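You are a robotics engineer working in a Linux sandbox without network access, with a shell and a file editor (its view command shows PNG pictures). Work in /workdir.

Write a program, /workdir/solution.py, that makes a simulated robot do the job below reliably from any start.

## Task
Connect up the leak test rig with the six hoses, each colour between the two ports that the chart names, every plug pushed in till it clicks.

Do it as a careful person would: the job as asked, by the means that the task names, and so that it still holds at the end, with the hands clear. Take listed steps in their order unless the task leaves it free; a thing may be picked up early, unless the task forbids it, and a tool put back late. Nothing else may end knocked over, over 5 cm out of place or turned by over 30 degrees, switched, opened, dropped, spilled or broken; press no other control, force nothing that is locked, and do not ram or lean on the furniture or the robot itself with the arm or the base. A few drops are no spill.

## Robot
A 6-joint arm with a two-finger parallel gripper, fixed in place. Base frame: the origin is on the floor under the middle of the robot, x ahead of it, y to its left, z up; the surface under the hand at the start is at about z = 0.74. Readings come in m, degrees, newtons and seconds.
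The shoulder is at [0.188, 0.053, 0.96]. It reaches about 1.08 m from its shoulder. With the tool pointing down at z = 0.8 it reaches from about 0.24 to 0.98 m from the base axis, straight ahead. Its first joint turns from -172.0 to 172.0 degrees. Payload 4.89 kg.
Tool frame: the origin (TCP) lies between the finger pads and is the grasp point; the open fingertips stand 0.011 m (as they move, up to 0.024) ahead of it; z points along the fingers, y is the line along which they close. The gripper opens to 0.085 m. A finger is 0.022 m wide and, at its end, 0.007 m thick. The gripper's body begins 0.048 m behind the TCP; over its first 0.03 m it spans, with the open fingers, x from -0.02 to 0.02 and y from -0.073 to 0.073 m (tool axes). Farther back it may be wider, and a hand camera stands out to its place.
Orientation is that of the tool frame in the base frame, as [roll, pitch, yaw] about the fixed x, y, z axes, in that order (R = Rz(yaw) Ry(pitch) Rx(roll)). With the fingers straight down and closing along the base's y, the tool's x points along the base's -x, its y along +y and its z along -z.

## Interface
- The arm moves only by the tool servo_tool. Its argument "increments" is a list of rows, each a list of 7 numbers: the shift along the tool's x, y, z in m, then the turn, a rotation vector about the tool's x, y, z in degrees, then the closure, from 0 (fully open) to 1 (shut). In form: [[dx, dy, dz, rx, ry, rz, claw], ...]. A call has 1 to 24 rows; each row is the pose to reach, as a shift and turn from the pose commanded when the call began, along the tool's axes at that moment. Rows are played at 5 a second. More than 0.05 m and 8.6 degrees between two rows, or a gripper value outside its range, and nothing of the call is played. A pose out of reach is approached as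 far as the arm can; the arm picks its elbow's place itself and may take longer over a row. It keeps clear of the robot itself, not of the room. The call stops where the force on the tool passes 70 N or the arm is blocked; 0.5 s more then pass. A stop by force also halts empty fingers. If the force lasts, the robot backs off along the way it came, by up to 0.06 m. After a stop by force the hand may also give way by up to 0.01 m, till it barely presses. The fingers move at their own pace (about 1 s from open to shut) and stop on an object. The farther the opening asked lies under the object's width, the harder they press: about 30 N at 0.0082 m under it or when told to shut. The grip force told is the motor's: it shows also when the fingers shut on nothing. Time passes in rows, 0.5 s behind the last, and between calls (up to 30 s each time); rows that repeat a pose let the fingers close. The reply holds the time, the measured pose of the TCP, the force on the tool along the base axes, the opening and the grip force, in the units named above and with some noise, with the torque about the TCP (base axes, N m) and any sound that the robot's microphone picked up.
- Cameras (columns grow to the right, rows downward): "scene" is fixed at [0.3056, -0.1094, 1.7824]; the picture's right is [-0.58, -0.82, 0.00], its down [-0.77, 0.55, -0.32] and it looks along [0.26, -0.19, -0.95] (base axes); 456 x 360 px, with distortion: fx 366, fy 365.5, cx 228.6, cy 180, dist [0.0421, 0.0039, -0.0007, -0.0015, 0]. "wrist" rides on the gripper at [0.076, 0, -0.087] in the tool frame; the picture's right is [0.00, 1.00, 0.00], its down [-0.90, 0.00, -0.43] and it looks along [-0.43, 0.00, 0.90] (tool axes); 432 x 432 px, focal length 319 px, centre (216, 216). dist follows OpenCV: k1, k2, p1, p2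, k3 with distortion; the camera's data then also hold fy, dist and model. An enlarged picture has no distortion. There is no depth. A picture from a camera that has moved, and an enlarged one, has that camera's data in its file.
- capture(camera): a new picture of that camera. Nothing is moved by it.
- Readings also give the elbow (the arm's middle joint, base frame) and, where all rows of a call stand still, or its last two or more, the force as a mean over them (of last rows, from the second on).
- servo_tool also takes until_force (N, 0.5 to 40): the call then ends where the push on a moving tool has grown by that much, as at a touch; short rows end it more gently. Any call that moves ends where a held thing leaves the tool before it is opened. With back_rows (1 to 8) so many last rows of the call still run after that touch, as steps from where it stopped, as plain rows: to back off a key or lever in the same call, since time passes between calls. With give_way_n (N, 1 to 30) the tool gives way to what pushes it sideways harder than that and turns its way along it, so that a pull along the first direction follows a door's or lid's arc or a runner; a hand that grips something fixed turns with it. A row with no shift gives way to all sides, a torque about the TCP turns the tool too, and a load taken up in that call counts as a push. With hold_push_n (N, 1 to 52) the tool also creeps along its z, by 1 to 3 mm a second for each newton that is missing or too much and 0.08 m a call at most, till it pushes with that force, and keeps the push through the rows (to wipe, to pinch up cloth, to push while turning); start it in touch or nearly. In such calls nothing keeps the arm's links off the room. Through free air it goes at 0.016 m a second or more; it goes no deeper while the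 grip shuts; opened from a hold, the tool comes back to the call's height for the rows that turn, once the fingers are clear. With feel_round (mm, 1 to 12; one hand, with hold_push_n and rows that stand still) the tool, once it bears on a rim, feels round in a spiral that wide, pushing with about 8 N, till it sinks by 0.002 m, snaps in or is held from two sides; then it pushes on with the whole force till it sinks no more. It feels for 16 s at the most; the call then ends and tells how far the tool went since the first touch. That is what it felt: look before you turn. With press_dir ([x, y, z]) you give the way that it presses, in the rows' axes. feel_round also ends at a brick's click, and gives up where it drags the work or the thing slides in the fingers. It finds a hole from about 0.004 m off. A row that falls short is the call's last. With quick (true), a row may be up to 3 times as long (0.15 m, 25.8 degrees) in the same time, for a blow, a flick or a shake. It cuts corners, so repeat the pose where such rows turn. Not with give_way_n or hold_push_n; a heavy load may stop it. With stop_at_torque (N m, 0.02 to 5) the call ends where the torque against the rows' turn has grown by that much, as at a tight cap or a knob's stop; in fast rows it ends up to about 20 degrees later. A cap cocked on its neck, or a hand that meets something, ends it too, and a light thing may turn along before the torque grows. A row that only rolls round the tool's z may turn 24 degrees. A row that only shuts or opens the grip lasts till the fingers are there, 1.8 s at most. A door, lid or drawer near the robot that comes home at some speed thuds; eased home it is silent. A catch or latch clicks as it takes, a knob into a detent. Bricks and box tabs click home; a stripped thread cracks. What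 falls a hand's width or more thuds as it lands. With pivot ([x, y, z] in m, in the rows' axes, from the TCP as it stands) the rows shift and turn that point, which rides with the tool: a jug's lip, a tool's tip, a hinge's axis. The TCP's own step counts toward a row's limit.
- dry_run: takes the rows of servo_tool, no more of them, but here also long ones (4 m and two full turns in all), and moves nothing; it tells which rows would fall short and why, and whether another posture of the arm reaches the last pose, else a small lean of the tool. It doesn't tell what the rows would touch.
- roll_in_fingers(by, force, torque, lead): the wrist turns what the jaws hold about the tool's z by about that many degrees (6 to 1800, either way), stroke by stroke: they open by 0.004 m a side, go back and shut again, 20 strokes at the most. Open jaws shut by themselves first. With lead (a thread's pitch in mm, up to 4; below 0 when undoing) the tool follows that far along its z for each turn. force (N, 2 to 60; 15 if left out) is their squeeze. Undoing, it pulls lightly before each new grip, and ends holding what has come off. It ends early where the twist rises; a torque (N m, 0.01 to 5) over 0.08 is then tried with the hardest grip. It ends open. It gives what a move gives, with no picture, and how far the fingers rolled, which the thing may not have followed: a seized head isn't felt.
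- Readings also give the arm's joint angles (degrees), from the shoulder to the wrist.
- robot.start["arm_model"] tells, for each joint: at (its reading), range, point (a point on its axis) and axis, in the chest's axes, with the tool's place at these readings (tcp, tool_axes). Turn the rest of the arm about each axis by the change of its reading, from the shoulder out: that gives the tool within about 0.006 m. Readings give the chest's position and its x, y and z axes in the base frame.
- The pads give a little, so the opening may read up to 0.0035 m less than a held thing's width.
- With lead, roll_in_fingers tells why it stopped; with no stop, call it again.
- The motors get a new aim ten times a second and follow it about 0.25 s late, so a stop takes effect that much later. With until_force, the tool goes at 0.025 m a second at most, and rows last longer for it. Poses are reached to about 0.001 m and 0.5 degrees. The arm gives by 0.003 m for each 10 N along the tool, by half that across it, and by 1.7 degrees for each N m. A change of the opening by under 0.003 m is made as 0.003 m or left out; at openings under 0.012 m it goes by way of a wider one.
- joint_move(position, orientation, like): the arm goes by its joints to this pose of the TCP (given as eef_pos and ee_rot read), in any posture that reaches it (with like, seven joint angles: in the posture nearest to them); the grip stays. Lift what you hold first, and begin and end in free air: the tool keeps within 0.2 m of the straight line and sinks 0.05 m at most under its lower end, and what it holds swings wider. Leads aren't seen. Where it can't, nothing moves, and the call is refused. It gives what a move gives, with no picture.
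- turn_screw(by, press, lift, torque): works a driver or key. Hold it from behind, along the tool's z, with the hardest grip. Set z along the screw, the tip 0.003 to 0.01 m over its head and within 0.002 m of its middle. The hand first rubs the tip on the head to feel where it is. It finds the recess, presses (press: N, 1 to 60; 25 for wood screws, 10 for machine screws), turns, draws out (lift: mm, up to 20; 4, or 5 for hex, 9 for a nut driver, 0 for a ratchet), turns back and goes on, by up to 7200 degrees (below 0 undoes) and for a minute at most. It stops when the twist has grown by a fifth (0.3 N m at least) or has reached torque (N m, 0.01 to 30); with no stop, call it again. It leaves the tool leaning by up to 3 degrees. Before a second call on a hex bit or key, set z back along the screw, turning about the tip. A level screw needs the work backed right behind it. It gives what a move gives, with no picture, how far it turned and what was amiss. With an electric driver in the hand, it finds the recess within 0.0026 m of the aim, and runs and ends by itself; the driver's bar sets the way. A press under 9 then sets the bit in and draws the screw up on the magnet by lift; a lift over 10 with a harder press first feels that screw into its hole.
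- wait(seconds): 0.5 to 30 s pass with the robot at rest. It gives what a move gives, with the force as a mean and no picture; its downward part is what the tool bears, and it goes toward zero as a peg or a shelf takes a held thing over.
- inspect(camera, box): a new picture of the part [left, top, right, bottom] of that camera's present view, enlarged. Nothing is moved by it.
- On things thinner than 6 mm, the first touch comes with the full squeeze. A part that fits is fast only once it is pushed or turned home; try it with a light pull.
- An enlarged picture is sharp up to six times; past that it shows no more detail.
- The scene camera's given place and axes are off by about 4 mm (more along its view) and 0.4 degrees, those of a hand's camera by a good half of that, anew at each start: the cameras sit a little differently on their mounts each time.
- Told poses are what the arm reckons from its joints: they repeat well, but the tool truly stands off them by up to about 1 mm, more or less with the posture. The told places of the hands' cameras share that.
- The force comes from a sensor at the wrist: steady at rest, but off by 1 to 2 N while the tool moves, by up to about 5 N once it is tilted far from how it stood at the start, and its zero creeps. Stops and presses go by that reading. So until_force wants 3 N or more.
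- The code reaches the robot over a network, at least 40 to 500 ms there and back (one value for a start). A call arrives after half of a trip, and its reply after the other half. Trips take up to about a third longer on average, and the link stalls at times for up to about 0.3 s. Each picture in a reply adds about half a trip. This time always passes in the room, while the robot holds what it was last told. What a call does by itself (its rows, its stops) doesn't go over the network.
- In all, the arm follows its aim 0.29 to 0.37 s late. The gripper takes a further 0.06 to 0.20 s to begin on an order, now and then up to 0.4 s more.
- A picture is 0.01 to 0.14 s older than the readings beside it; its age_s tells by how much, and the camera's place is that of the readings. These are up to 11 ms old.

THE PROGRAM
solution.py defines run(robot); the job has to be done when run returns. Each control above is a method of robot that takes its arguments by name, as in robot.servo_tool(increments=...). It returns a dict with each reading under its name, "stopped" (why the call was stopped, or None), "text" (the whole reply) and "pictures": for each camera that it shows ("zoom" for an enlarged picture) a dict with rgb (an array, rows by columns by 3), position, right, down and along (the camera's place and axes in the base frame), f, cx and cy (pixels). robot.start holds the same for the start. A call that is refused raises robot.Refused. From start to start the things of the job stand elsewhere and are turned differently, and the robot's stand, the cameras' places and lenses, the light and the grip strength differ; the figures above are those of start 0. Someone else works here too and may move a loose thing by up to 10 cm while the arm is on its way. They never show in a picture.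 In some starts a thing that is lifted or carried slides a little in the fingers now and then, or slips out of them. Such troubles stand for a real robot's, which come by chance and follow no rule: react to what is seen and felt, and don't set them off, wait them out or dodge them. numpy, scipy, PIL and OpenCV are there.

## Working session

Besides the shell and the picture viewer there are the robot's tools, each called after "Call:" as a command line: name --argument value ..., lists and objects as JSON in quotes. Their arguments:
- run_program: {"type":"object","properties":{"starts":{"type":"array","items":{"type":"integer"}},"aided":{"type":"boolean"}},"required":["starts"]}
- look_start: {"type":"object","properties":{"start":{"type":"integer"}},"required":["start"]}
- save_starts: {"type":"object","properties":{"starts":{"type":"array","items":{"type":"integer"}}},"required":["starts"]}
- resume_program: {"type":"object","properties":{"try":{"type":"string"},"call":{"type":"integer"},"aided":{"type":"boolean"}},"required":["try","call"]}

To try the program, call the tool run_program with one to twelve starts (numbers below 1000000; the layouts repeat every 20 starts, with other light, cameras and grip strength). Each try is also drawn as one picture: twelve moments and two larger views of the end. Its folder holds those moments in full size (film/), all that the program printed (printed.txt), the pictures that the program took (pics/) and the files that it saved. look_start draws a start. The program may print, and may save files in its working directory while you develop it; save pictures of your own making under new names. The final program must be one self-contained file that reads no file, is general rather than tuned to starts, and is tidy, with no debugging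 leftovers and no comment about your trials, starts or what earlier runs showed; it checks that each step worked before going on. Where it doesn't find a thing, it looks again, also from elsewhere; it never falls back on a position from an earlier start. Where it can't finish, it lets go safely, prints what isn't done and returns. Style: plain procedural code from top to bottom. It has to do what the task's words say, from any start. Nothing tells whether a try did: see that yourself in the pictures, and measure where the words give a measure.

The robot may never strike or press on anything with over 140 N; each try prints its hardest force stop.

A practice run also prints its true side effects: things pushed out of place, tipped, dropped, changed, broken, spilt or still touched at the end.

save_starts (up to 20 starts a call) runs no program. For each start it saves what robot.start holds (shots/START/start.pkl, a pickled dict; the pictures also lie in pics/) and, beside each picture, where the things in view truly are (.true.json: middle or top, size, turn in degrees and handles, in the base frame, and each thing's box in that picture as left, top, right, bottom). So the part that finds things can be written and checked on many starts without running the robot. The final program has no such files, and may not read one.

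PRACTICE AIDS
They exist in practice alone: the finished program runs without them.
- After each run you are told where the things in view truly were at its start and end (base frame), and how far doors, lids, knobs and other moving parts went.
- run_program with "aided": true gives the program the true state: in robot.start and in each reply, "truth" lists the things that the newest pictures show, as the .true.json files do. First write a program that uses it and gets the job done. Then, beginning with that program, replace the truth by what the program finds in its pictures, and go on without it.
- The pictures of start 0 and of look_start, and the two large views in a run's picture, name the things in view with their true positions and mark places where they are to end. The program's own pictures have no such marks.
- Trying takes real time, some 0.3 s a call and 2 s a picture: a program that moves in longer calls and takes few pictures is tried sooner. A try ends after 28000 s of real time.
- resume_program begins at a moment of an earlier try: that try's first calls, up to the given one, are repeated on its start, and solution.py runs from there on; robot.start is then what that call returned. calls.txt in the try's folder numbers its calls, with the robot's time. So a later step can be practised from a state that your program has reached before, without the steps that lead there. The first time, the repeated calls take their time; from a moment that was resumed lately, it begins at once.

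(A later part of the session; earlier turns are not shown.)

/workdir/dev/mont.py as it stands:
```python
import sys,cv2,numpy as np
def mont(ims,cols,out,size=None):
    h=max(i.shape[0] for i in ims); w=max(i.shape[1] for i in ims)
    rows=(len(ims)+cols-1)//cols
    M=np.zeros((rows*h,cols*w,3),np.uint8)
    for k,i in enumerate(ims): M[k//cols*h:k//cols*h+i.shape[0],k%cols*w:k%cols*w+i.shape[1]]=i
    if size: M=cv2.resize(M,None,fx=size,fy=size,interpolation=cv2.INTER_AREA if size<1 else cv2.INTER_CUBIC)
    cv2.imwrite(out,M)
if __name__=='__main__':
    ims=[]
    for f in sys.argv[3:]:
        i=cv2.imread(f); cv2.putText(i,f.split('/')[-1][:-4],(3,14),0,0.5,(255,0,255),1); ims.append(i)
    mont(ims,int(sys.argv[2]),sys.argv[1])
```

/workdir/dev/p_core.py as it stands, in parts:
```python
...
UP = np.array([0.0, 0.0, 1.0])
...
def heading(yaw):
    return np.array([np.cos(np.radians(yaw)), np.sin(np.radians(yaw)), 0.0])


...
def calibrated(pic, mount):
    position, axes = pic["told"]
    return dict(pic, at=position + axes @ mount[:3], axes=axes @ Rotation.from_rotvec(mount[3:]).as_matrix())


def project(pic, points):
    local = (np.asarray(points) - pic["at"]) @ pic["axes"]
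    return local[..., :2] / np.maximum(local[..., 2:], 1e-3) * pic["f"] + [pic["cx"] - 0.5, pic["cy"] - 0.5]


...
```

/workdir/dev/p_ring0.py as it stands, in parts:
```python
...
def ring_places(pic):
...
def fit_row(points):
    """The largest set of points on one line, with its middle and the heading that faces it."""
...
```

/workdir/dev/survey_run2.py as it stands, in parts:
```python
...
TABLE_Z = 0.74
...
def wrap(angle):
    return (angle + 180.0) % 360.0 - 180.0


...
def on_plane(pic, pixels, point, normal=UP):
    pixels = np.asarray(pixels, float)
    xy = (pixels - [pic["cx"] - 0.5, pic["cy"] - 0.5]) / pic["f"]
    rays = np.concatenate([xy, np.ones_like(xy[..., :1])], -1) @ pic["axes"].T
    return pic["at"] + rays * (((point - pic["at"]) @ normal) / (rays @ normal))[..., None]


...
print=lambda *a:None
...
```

View /workdir/pics/a.png

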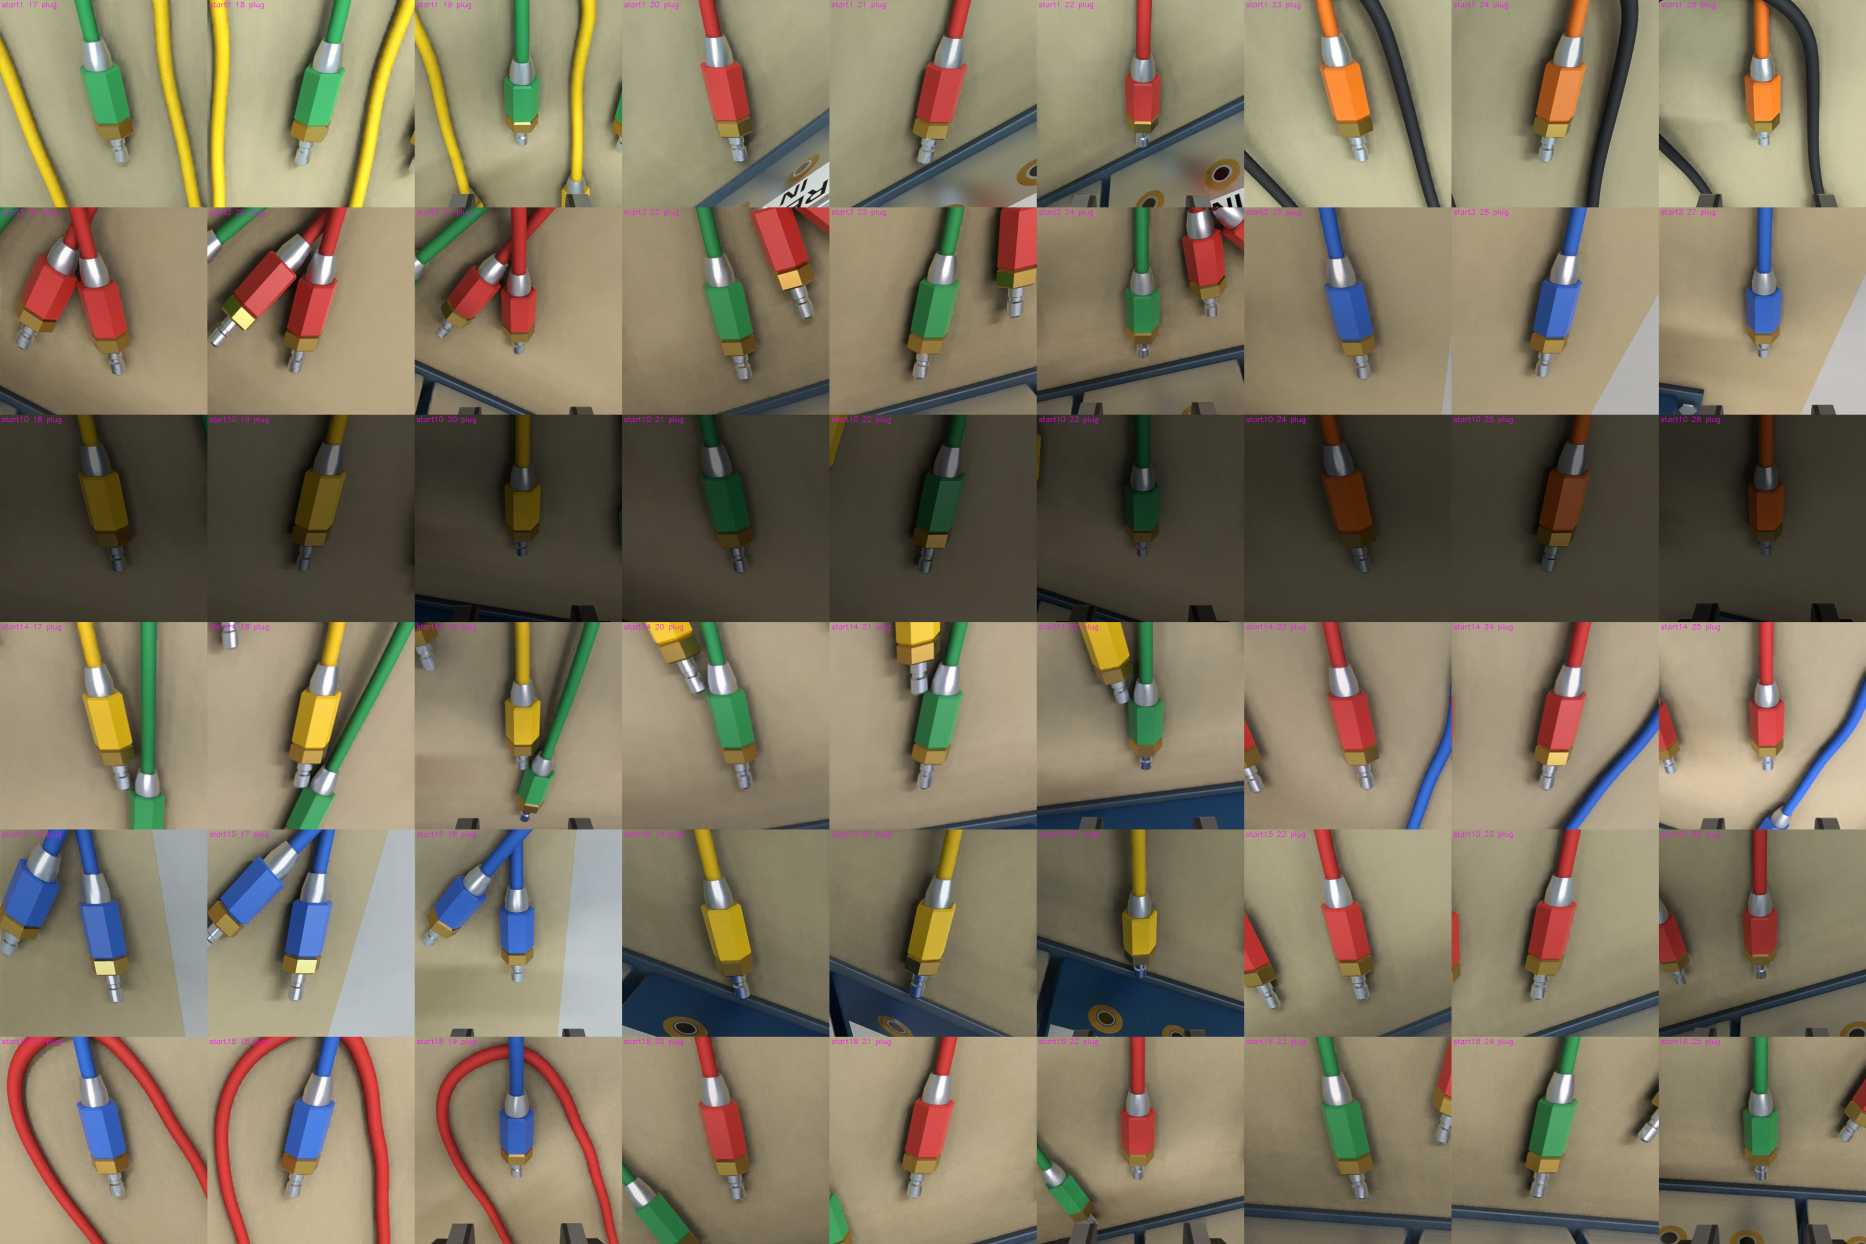

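```bash
cd /workdir; cat > dev/load.py <<'EOF'
import glob,json,pickle,sys,numpy as np,cv2
sys.path.insert(0,'/workdir/dev')
from mont import mont
def load_pics(d):
    L=[]
    for f in sorted(glob.glob(f'/workdir/runs/{d}/pics/*.png')):
        if '000_' in f or 'scene' in f: continue
        p=json.load(open(f[:-3]+'json')); p['rgb']=cv2.imread(f)[...,::-1].copy(); p['file']=f
        u,_,vt=np.linalg.svd(np.column_stack([p['right'],p['down'],p['along']])); p['told']=(np.array(p['position']),u@vt); p['at'],p['axes']=p['told']; L.append(p)
    return L
def survey(d):
    L=load_pics(d)
    k=[i for i,p in enumerate(L) if abs(p['f']-318.9*432/320)<2][0]
    for i,p in enumerate(L): p['tag']='chart' if i==k else 'over' if k<i<=k+3 else 'plug' if i>k else ('lab' if p['f']>400 else 'cal') if i>=k-9 else 'scan'
    return L
RUNS=['009_start%d'%i for i in (0,2,4,5,6,8,13)]+['010_start%d'%i for i in (1,3,10,14,15,18)]
def truth(d):
    return [t for t in json.load(open('/workdir/shots/%d/pics/000_scene.true.json'%(int(d.split('start')[1])%20)))['things'] if 'plug' in t['name']]
EOF
cat > dev/t1.py <<'EOF'
from load import *
exec(open('/workdir/dev/p_core.py').read()); exec(open('/workdir/dev/p_ring0.py').read())
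np.set_printoptions(precision=4,suppress=True,linewidth=200)
for d in RUNS:
    L=survey(d)
    ch=[p for p in L if p['tag']=='chart'][0]['rgb'].reshape(-1,3).astype(float)
    v=ch.sum(1); w=np.median(ch[(v>np.percentile(v,80))&(v<np.percentile(v,97))],0)
    o=[p for p in L if p['tag']=='over'][1]['rgb'][40:220,100:330].reshape(-1,3); m=np.median(o,0)
    C=[p for p in L if p['tag'] in('cal','scan','lab')]
    obs=[(p,q,c) for p in C for q,c in ring_places(p)]
    P=np.array([q for _,q,_ in obs]); pts,mid,yaw=fit_row(P)
    keep=np.abs((P-mid)@heading(yaw))<0.012; obs=[o for o,k in zip(obs,keep) if k]; P=P[keep]
    s=(P-mid)@heading(yaw-90); order=np.argsort(s); idx=np.empty(len(s),int); idx[order]=np.r_[0,np.cumsum(np.diff(s[order])>0.015)]
    s0=np.array([s[idx==k].mean() for k in range(idx.max()+1)])
    def ports(x): return mid+heading(yaw)*x[6]+UP*x[7]+np.outer(s0+x[9:],heading(yaw-90+x[8]))
    def res(x):
        Q=ports(x); r=[(project(calibrated(p,x[:6]),Q[k])-c)*319/p['f']/0.3 for (p,_,c),k in zip(obs,idx)]
        return np.r_[np.ravel(r),x[:3]/0.003,x[3:6]/0.005]
    f=least_squares(res,np.zeros(9+len(s0)),loss='soft_l1',x_scale=np.r_[[.001]*8,.1,[.001]*len(s0)]); x=f.x; Q=ports(x)
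    print(d,'w',w,'mat/w',(m/w/(m/w)[1]).round(2),len(obs),'rms %.2f'%(0.3*np.sqrt(np.mean(f.fun**2))),'mount',(x[:3]*1e3).round(1),np.degrees(x[3:6]).round(2),'z %.4f face %.4f yaw %.2f len %.4f'%(Q[0,2],Q[0]@heading(round(yaw/45)*45),yaw+x[8],np.linalg.norm(Q[0]-Q[-1])),len(Q))
    pickle.dump(dict(mount=x[:6],ports=Q,yaw=yaw+x[8],white=w),open(f'/workdir/runs/{d}/cal.pkl','wb'))
print(np.linalg.norm(Q-Q[0],axis=1))
EOF
cd dev; python3 t1.py
```

```text
009_start0 w [198. 207. 215.] mat/w [1.05 1.   0.83] 56 rms 0.09 mount [-3.4  0.8 -3.9] [ 0.23 -0.    0.04] z 0.7814 face 0.7210 yaw -0.10 len 0.5380 12
009_start2 w [206. 212. 203.] mat/w [1.06 1.   0.81] 58 rms 0.15 mount [-0.5 -1.7 -4.1] [-0.01 -0.09 -0.15] z 0.7796 face 0.7208 yaw 0.05 len 0.5379 12
009_start4 w [199. 197. 194.] mat/w [1.05 1.   0.83] 63 rms 0.16 mount [ 1.4  1.6 -2.4] [-0.14  0.21  0.1 ] z 0.7813 face 0.8208 yaw 44.98 len 0.5382 12
009_start5 w [220. 228. 222.] mat/w [1.06 1.   0.81] 67 rms 0.15 mount [-0.3 -0.2  4.6] [-0.06 -0.04  0.05] z 0.7822 face 0.7195 yaw 0.02 len 0.5383 12
009_start6 w [232. 239. 249.] mat/w [1.05 1.   0.84] 53 rms 0.10 mount [ 1.6 -0.1 -0.4] [ 0.05  0.33 -0.03] z 0.7817 face 0.8206 yaw -0.02 len 0.5380 12
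009_start8 w [213. 229. 233.] mat/w [1.05 1.   0.82] 53 rms 0.11 mount [ 1.3 -4.3 -2.4] [ 0.13  0.31 -0.21] z 0.7789 face 0.7715 yaw 0.01 len 0.5376 12
009_start13 w [238. 232. 231.] mat/w [1.05 1.   0.81] 56 rms 0.10 mount [-2.4 -0.5  2. ] [-0.06  0.01 -0.14] z 0.7816 face 0.8207 yaw 44.95 len 0.5383 12
010_start1 w [201. 207. 202.] mat/w [1.05 1.   0.83] 60 rms 0.15 mount [-0.1  1.4  1.4] [ 0.03 -0.12 -0.01] z 0.7818 face 0.8215 yaw 44.95 len 0.5388 12
010_start3 w [225. 217. 209.] mat/w [1.06 1.   0.81] 65 rms 0.14 mount [-1.3 -0.6 -2.6] [ 0.07 -0.24  0.27] z 0.7807 face 0.8195 yaw -45.06 len 0.5384 12
010_start10 w [95. 94. 94.] mat/w [1.07 1.   0.79] 70 rms 0.17 mount [-1.6  2.   1.9] [-0.    0.01 -0.06] z 0.7802 face 0.8202 yaw 0.04 len 0.5375 12
010_start14 w [221. 214. 216.] mat/w [1.06 1.   0.83] 58 rms 0.12 mount [-0.9 -0.3 -2.2] [0.05 0.06 0.08] z 0.7804 face 0.8700 yaw 0.00 len 0.5379 12
010_start15 w [205. 207. 204.] mat/w [1.06 1.   0.82] 55 rms 0.10 mount [ 1.1 -1.7 -4.3] [-0.11 -0.1  -0.01] z 0.7807 face 0.7198 yaw 0.07 len 0.5376 12
010_start18 w [250. 243. 239.] mat/w [1.06 1.   0.82] 57 rms 0.11 mount [ 1.2  1.8 -3.5] [-0.31 -0.1   0.24] z 0.7815 face 0.8193 yaw -0.02 len 0.5379 12
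[0.     0.058  0.096  0.154  0.192  0.25   0.3079 0.3459 0.3839 0.4418 0.4998 0.5379]
```

```bash
cd /workdir; cat > dev/p_see.py <<'EOF'

COLOURS = ["red", "orange", "yellow", "green", "blue", "black"]
HUES = {"red": (-25, 12), "orange": (12, 33), "yellow": (44, 66), "green": (95, 175), "blue": (205, 240),
        "brass": (33, 44)}
KINDS = COLOURS + ["brass", "steel", "table", "unseen"]
BRASS, STEEL, TABLE, UNSEEN = range(6, 10)

# The plug from its hose to its tip, about the middle of its body: (from, to, radius there, radius here).
HOSE = (-0.031, -0.0205, 0.003, 0.003)
FERRULE = (-0.0205, -0.0105, 0.0040, 0.0056)
BODY = (-0.0105, 0.0105, 0.0076, 0.0076)
NUT = (0.0105, 0.0165, 0.0073, 0.0073)
NIPPLE = (0.0165, 0.0305, 0.003, 0.003)
LYING_Z = TABLE_Z + 0.007


def hue_kinds(rgb):
    """For white-balanced pixels: the kind that their hue tells, or TABLE where they are pale."""
    hue, strength, _ = np.moveaxis(cv2.cvtColor(rgb.astype(np.float32), cv2.COLOR_RGB2HSV), -1, 0)
    hue = np.where(hue > 300, hue - 360, hue)
    kinds = np.full(hue.shape, TABLE, np.uint8)
    for name, (low, high) in HUES.items():
        kinds[(hue >= low) & (hue < high) & (strength > (0.43 if 20 < high < 70 else 0.3))] = KINDS.index(name)
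    return kinds


def pixel_kinds(S, pic):
    """What each pixel shows: one of the hose colours, brass, steel or the bare table."""
    rgb = cv2.GaussianBlur(pic["rgb"].astype(np.float32), (0, 0), 0.7) / S["white"] + 0.002
    kinds = hue_kinds(rgb)
    logs = np.log(rgb)
    shade, tint = logs.mean(2), logs[..., 2] - logs[..., 0]
    size = pic["f"] * 0.02 / np.linalg.norm(on_plane(pic, [216, 216], UP * TABLE_Z) - pic["at"])
    plain = kinds == TABLE
    for _ in range(2):
        weight = cv2.GaussianBlur(plain.astype(np.float32), (0, 0), size) + 1e-6
        lighter = shade - cv2.GaussianBlur(shade * plain, (0, 0), size) / weight
        bluer = tint - cv2.GaussianBlur(tint * plain, (0, 0), size) / weight
        plain = (kinds == TABLE) & (np.abs(lighter) < 0.35)
    pale = kinds == TABLE
    kinds[pale & ((lighter > 0.3) | (bluer > 0.13))] = STEEL
    kinds[(pale | (kinds == KINDS.index("blue")) & (tint < 0.5)) & (lighter < -0.45) & (tint > -0.09)] = KINDS.index("black")
    return kinds
EOF
cat > dev/t2.py <<'EOF'
from load import *
for f in ('core','ring0','see'): exec(open(f'/workdir/dev/p_{f}.py').read())
PAL=np.uint8([[0,0,255],[0,128,255],[0,255,255],[0,180,0],[255,60,0],[0,0,0],[255,0,255],[255,255,255],[140,140,140],[80,80,80]])
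ims=[]
for d,k in (('009_start0',('over',2)),('010_start10',('over',2)),('010_start15',('over',2)),('009_start13',('over',0)),('010_start18',('over',2)),('010_start1',('plug',7)),('010_start10',('plug',1)),('010_start14',('plug',3)),('010_start15',('plug',4)),('010_start3',('plug',1))):
    L=survey(d); S=pickle.load(open(f'/workdir/runs/{d}/cal.pkl','rb'))
    p=calibrated([p for p in L if p['tag']==k[0]][k[1]],S['mount'])
    ims.append(np.vstack([p['rgb'][...,::-1],PAL[pixel_kinds(S,p)]]))
mont(ims,5,'/workdir/pics/a.png',0.8)
EOF
cd dev; python3 t2.py
```

```text
(no output)
```

View /workdir/pics/a.png

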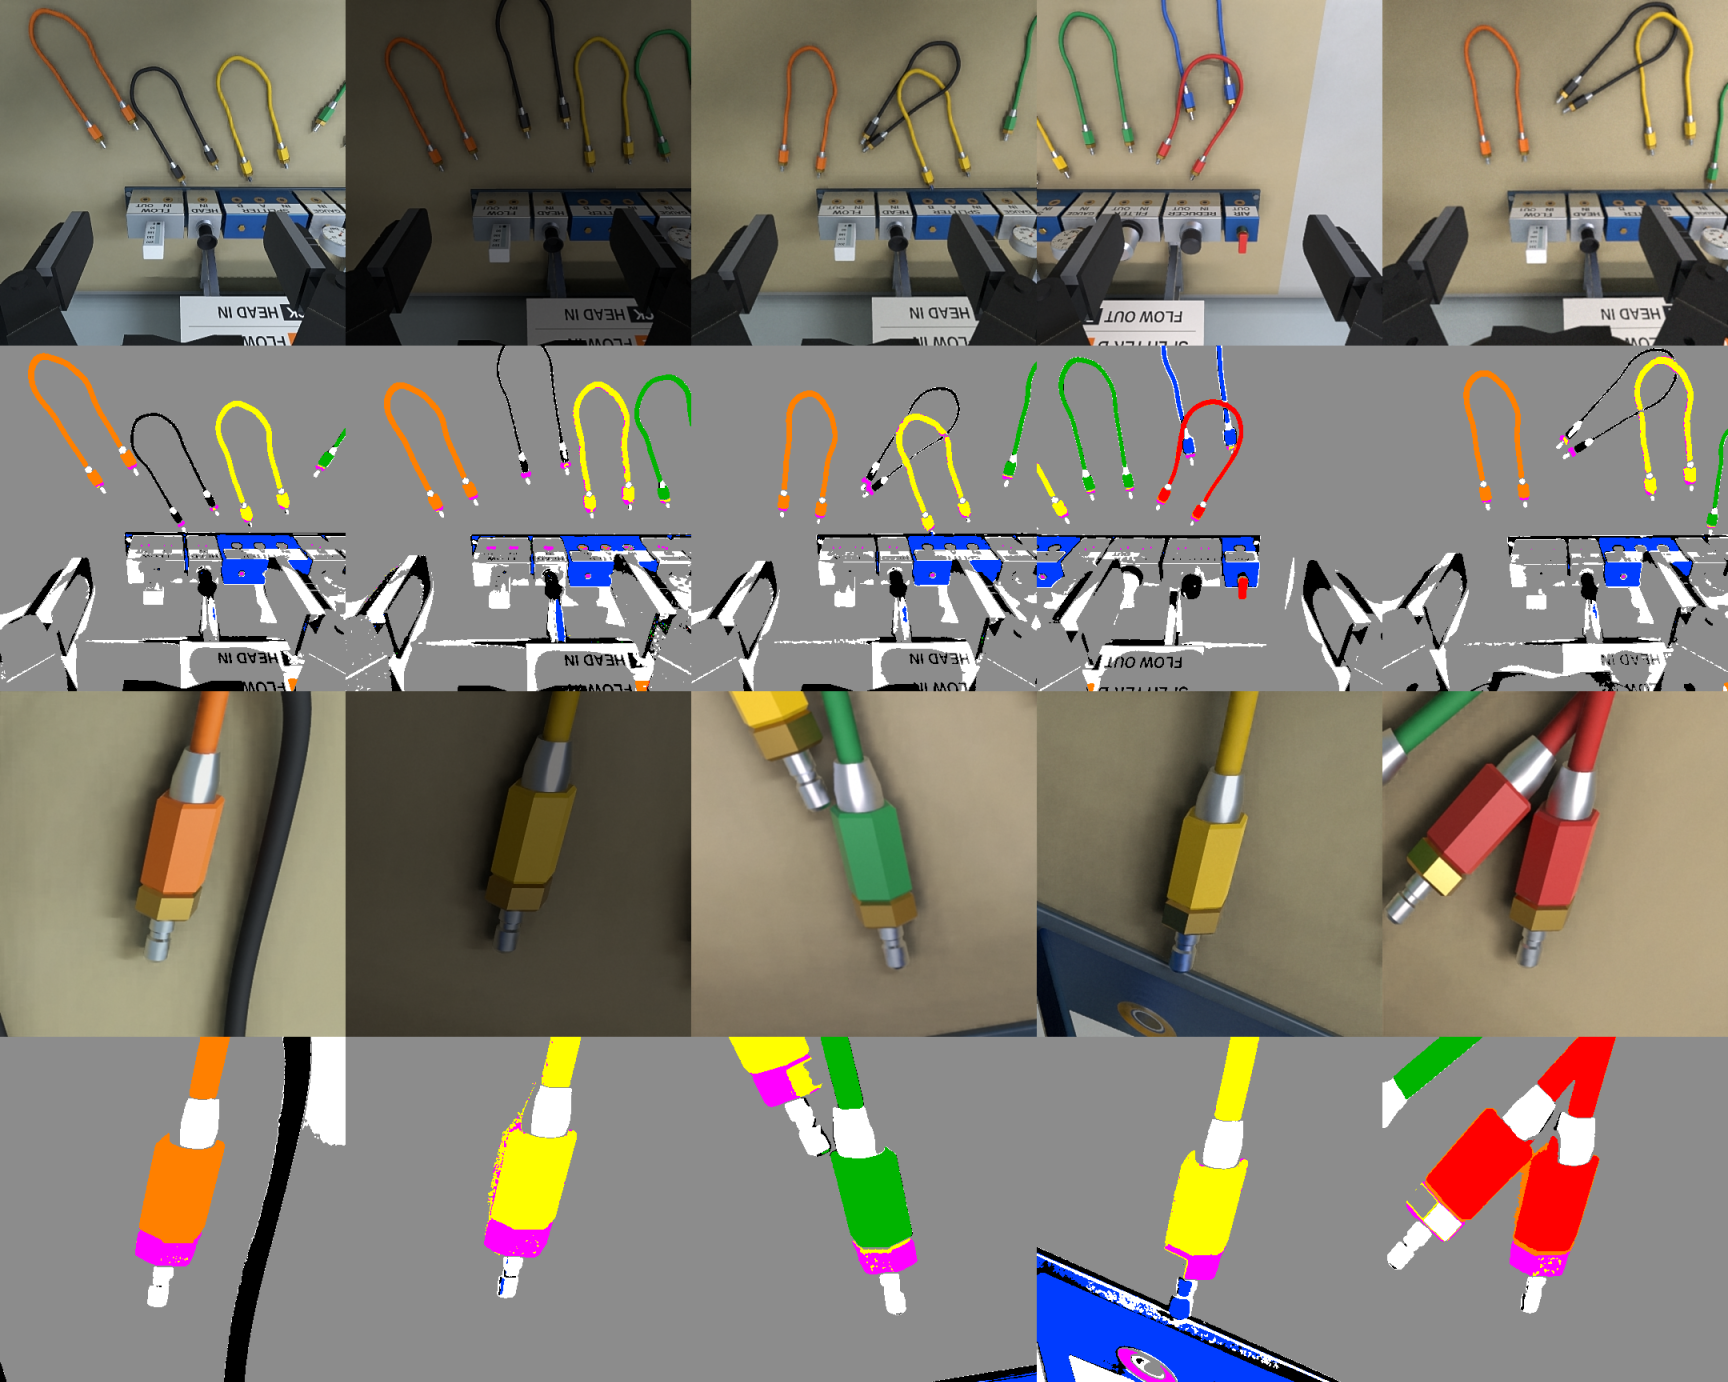

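```bash
cd /workdir; python3 - <<'EOF'
s=open('dev/p_see.py').read()
s=s[:s.index("def pixel_kinds")]
s=s.replace("BODY = (-0.0105, 0.0105, 0.0076, 0.0076)","BODY = (-0.0105, 0.0105, 0.008, 0.008)").replace("0.0073, 0.0073","0.0078, 0.0078").replace("LYING_Z","PARTS = [HOSE, FERRULE, BODY, NUT, NIPPLE]\nLYING_Z")
s+='''def disc(radius):
    return cv2.getStructuringElement(cv2.MORPH_ELLIPSE, (2 * int(round(radius)) + 1,) * 2)


def pixel_kinds(S, pic):
    """What each pixel shows: one of the hose colours, brass, steel or the bare table."""
    rgb = cv2.GaussianBlur(pic["rgb"].astype(np.float32), (0, 0), 0.6) / S["white"].astype(np.float32) + 0.002
    kinds = hue_kinds(rgb)
    logs = np.log(rgb)
    shade, tint = logs.mean(2), logs[..., 2] - logs[..., 0]
    scale = pic["f"] / np.linalg.norm(on_plane(pic, [216, 216], UP * TABLE_Z) - pic["at"])
    pale = kinds == TABLE
    grey = pale & (tint > -0.12)
    grey &= ~cv2.morphologyEx((grey & (shade > np.median(shade) - 0.3)).astype(np.uint8), cv2.MORPH_OPEN,
                              np.ones((int(0.02 * scale) | 1,) * 2, np.uint8)).astype(bool)
    plain = pale & ~grey
    for _ in range(2):
        small = cv2.resize(np.dstack([shade * plain, plain]).astype(np.float32), (54, 54), interpolation=cv2.INTER_AREA)
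        small = cv2.GaussianBlur(small, (0, 0), 0.02 * scale / 8) + 1e-4 * small.mean((0, 1)) + 1e-9
        lighter = shade - cv2.resize(small[..., 0] / small[..., 1], shade.shape[::-1])
        plain = pale & ~grey & (lighter > -0.3)
    kinds[grey] = STEEL
    dull = pale | (kinds == KINDS.index("blue")) & (tint < 0.45)
    kinds[dull & (lighter < -0.4) & (tint > -0.12 + 0.5 * (lighter + 0.5).clip(-0.6, 0))] = KINDS.index("black")
    return kinds


def part_weights(colour):
    """For each part of a plug of this colour, how much each kind of pixel speaks for it."""
    own, black, blue = KINDS.index(colour), KINDS.index("black"), KINDS.index("blue")
    weights = np.full((len(PARTS), len(KINDS)), -0.3, np.float32)
    hose, ferrule, body, nut, nipple = weights
    weights[:, TABLE], weights[:, own], weights[:, UNSEEN] = -1.0, -1.0, 0.0
    hose[own] = body[own] = ferrule[STEEL] = nut[BRASS] = nipple[STEEL] = 1.0
    hose[BRASS] = body[BRASS] = -0.7
    hose[STEEL] = body[STEEL] = -0.2 if own == black else -1.0
    nipple[[black, blue]] = 0.3
    nut[[KINDS.index("orange"), KINDS.index("yellow")]] = 0.4
    nut[TABLE] = -0.6
    return weights


def evidence(kinds, colour):
    return cv2.GaussianBlur(part_weights(colour).T[kinds], (0, 0), 1.0)


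def plug_axis(plug):
    return heading(plug["yaw"]) * np.cos(np.radians(plug["pitch"])) + UP * np.sin(np.radians(plug["pitch"]))


def plug_picture(pic, plug):
    """Each pixel of the plug numbered by its part, from 1."""
    axis, side = plug_axis(plug), heading(plug["yaw"] + 90)
    drawn = np.zeros(pic["rgb"].shape[:2], np.uint8)
    eye = (pic["at"] - plug["at"]) @ axis
    for k in sorted(range(len(PARTS)), key=lambda k: -abs(eye - (PARTS[k][0] + PARTS[k][1]) / 2)):
        start, end, wide, narrow = PARTS[k]
        angles = np.radians(np.arange(0, 360, 60 if PARTS[k] in (BODY, NUT) else 20) + plug["roll"])
        rim = np.outer(np.cos(angles), side) + np.outer(np.sin(angles), np.cross(axis, side))
        pixels = project(pic, plug["at"] + np.vstack([axis * start + rim * wide, axis * end + rim * narrow]))
        cv2.fillConvexPoly(drawn, cv2.convexHull((pixels.clip(-3000, 3000) * 16).astype(np.int32)), k + 1, shift=4)
    return drawn


def plug_support(views, plug):
    """The summed evidence under the drawn plug, and the number of pixels that it covers."""
    total, count = 0.0, 1
    for pic, weights in views:
        drawn = plug_picture(pic, plug)
        x, y, w, h = cv2.boundingRect(drawn)
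        v, u = np.nonzero(drawn[y:y + h, x:x + w])
        total += weights[v + y, u + x, drawn[v + y, u + x] - 1].sum()
        count += len(u)
    return total, count


def fit_plug(views, plug, shifts, angles, penalty=lambda plug: 0.0, steps=(4, 2, 1, 0.5, 0.25)):
    """Nudge a plug by the shifts (1 mm each) and in the named angles until it covers its pixels best."""
    nudges = [("at", 0.001 * shift) for shift in shifts] + [(name, 8.0 if name == "roll" else 2.0) for name in angles]
    area = plug_support(views, plug)[1]
    best = plug_support(views, plug)[0] / area - penalty(plug)
    for step in steps:
        for _ in range(12):
            before = best
            for name, change in nudges:
                for sign in (step, -step):
                    trial = dict(plug, **{name: plug[name] + sign * change})
                    score = plug_support(views, trial)[0] / area - penalty(trial)
                    if score > best:
                        best, plug = score, trial
                        break
            if best < before + 1e-4:
                break
    total, count = plug_support(views, plug)
    return dict(plug, score=total / count)


def rig_point(S, along, out, z):
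    """The point that far right of the first port and that far in front of the panel."""
    along, out = np.asarray(along, float)[..., None], np.asarray(out, float)[..., None]
    return S["ports"][0] * [1, 1, 0] + along * heading(S["yaw"] - 90) - out * heading(S["yaw"]) + UP * z


def rig_place(S, points):
    offset = np.asarray(points) - S["ports"][0]
    return offset @ heading(S["yaw"] - 90), -offset @ heading(S["yaw"])


def table_kinds(S, pic):
    """The pixel kinds with the rig blanked out."""
    kinds = pixel_kinds(S, pic)
    length = rig_place(S, S["ports"][-1])[0]
    corners = [rig_point(S, along, out, z) for along in (-0.045, length + 0.045)
               for out, z in ((0.008, TABLE_Z), (0.008, TABLE_Z + 0.007), (0.0, TABLE_Z + 0.15), (-0.2, TABLE_Z))]
    hull = cv2.convexHull(project(pic, np.array(corners)).clip(-20000, 20000).astype(np.int32))
    cv2.fillConvexPoly(kinds, hull, UNSEEN)
    return kinds


def from_above(S, pic, kinds, z, along, out):
    """The kinds on a level grid in the rig's frame."""
    pixels = project(pic, rig_point(S, *np.meshgrid(along, out), z)).astype(np.float32)
    return cv2.remap(kinds, pixels[..., 0], pixels[..., 1], cv2.INTER_NEAREST, borderValue=UNSEEN)


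def spot_plugs(S, pic, kinds, colour):
    """Plugs of one colour on or near the table, by matching a flat pattern and then the solid shape."""
    own = KINDS.index(colour)
    v, u = np.nonzero(cv2.erode((kinds == own).astype(np.uint8), disc(1)))
    if len(u) < 30:
        return []
    along, out = (np.arange(max(x.min(), -0.5) - 0.045, min(x.max(), 1.1) + 0.045, 0.0015)
                  for x in rig_place(S, on_plane(pic, np.column_stack([u, v]), UP * LYING_Z)))
    if not len(along) or not len(out):
        return []
    flat = from_above(S, pic, kinds, LYING_Z + 0.003, along, out)
    layers = part_weights(colour)[:, flat]
    x, y = np.meshgrid(*[np.arange(-22, 23) * 0.0015] * 2)
    turns, scores = np.arange(-180, 180, 15), []
    for turn in np.radians(turns):
        ahead, aside = -x * np.sin(turn) - y * np.cos(turn), x * np.cos(turn) - y * np.sin(turn)
        patterns = [((ahead >= a) & (ahead < b) & (np.abs(aside) < (r + q) / 2)).astype(np.float32) for a, b, r, q in PARTS]
        scores.append(sum(cv2.filter2D(layer, -1, pattern, borderType=cv2.BORDER_CONSTANT)
                          for layer, pattern in zip(layers, patterns)) / np.sum(patterns))
    best, which = np.max(scores, 0), np.argmax(scores, 0)
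    views, found = [(pic, evidence(kinds, colour))], []
    for _ in range(4):
        row, col = np.unravel_index(best.argmax(), best.shape)
        if best[row, col] < 0.15:
            break
        cv2.circle(best, (int(col), int(row)), 8, -1.0, -1)
        plug = {"colour": colour, "at": rig_point(S, along[col], out[row], LYING_Z),
                "yaw": S["yaw"] + turns[which[row, col]], "pitch": 0.0, "roll": 0.0}
        found.append(fit_plug(views, plug, [heading(plug["yaw"]), heading(plug["yaw"] + 90)], ["yaw"], steps=(2, 1)))
    return found
'''
open('dev/p_see.py','w').write(s)
EOF
cat > dev/t3.py <<'EOF'
from load import *
import time
for f in ('core','ring0','see'): exec(open(f'/workdir/dev/p_{f}.py').read())
good=[];bad=[];t0=time.time()
for d in RUNS:
    L=survey(d); S=pickle.load(open(f'/workdir/runs/{d}/cal.pkl','rb')); T=truth(d); seen=set(); blk=[]
    for p in [p for p in L if p['tag']=='over']:
        p=calibrated(p,S['mount']); k=table_kinds(S,p); k[250:]=UNSEEN
        for c in COLOURS:
            for q in spot_plugs(S,p,k,c):
                if c=='black': blk.append('%.2f(%.2f,%.2f,%d)'%(q['score'],*q['at'][:2],q['yaw'])); continue
                e=[(np.linalg.norm(q['at']+0.005*plug_axis(q)-t['centre']),i) for i,t in enumerate(T) if t['name'].startswith(c)]
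                e,i=min(e); dy=(q['yaw']-T[i]['yaw']-90+90)%180-90
                if e<0.008 and abs(wrap(q['yaw']-S['yaw']))<90: good.append((q['score'],e,dy)); seen.add(i)
                else: bad.append((round(q['score'],2),d,c,round(e,3)))
    print(d,'missed',[T[i]['name'] for i in range(len(T)) if i not in seen],' '.join(blk))
g=np.array(good); print(np.percentile(g,[0,5,50,95,100],axis=0).round(4)); print(sorted(bad)[::-1][:12],time.time()-t0)
EOF
cd dev; python3 t3.py
```

```text
009_start0 missed [] 0.49(0.68,-0.47,25) 0.46(0.65,-0.41,27) 0.47(0.68,-0.47,27) 0.45(0.65,-0.41,29)
009_start2 missed ['orange hose plug', 'orange hose plug'] 0.26(0.68,-0.24,4) 0.31(0.68,-0.30,4) 0.32(0.67,-0.23,4) 0.38(0.68,-0.30,6) 0.41(0.67,-0.24,4)
009_start4 missed ['blue hose plug', 'blue hose plug'] 0.42(0.87,0.22,42) 0.34(0.82,0.26,42) 0.45(0.82,0.26,44) 0.43(0.87,0.22,42)
009_start5 missed [] 0.46(0.63,-0.32,19) 0.45(0.61,-0.26,23) 0.49(0.61,-0.26,21) 0.43(0.63,-0.32,21)
009_start6 missed [] 0.48(0.74,-0.40,-9) 0.49(0.75,-0.34,-9) 0.63(0.75,-0.33,-9) 0.56(0.74,-0.40,-9)
009_start8 missed [] 0.44(0.73,-0.22,15) 0.43(0.71,-0.16,15) 0.49(0.73,-0.22,17) 0.44(0.71,-0.16,15)
009_start13 missed [] 0.48(0.52,0.58,59) 0.42(0.49,0.59,40) 0.39(0.52,0.58,59) 0.46(0.49,0.59,40)
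010_start1 missed [] 0.44(0.64,0.45,66) 0.42(0.58,0.48,66) 0.42(0.64,0.45,68) 0.41(0.58,0.48,68)
010_start3 missed [] 0.43(0.38,-0.63,-53) 0.36(0.43,-0.59,-54) 0.50(0.43,-0.59,-54) 0.44(0.38,-0.63,-52)
010_start10 missed [] 0.50(0.69,-0.31,15) 0.45(0.67,-0.25,15) 0.49(0.67,-0.25,15) 0.44(0.69,-0.31,15)
010_start14 missed [] 0.47(0.73,-0.43,15) 0.43(0.71,-0.37,15) 0.48(0.73,-0.43,15) 0.32(0.71,-0.37,15)
010_start15 missed [] 0.45(0.60,-0.46,-29) 0.43(0.62,-0.45,-48) 0.55(0.60,-0.46,-29) 0.51(0.62,-0.45,-50)
010_start18 missed [] 0.50(0.63,-0.30,-43) 0.40(0.66,-0.29,-60) 0.49(0.66,-0.28,-60) 0.48(0.63,-0.30,-43)
[[ 2.25000e-01  1.00000e-04 -4.04620e+00]
 [ 3.97300e-01  5.00000e-04 -1.99860e+00]
 [ 5.11700e-01  1.60000e-03 -1.64000e-02]
 [ 6.46600e-01  3.20000e-03  2.01620e+00]
 [ 7.04200e-01  6.50000e-03  1.70116e+01]]
[(np.float32(0.73), '009_start8', 'blue', np.float64(0.04)), (np.float32(0.71), '010_start1', 'green', np.float64(0.036)), (np.float32(0.7), '009_start13', 'blue', np.float64(0.041)), (np.float32(0.68), '009_start4', 'green', np.float64(0.04)), (np.float32(0.65), '010_start14', 'orange', np.float64(0.043)), (np.float32(0.54), '009_start4', 'orange', np.float64(0.039)), (np.float32(0.53), '009_start8', 'green', np.float64(0.041)), (np.float32(0.52), '009_start6', 'orange', np.float64(0.042)), (np.float32(0.51), '010_start15', 'orange', np.float64(0.042)), (np.float32(0.5), '010_start18', 'orange', np.float64(0.041)), (np.float32(0.46), '010_start14', 'green', np.float64(0.043)), (np.float32(0.44), '010_start14', 'orange', np.float64(0.102))] 105.172598361969
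```

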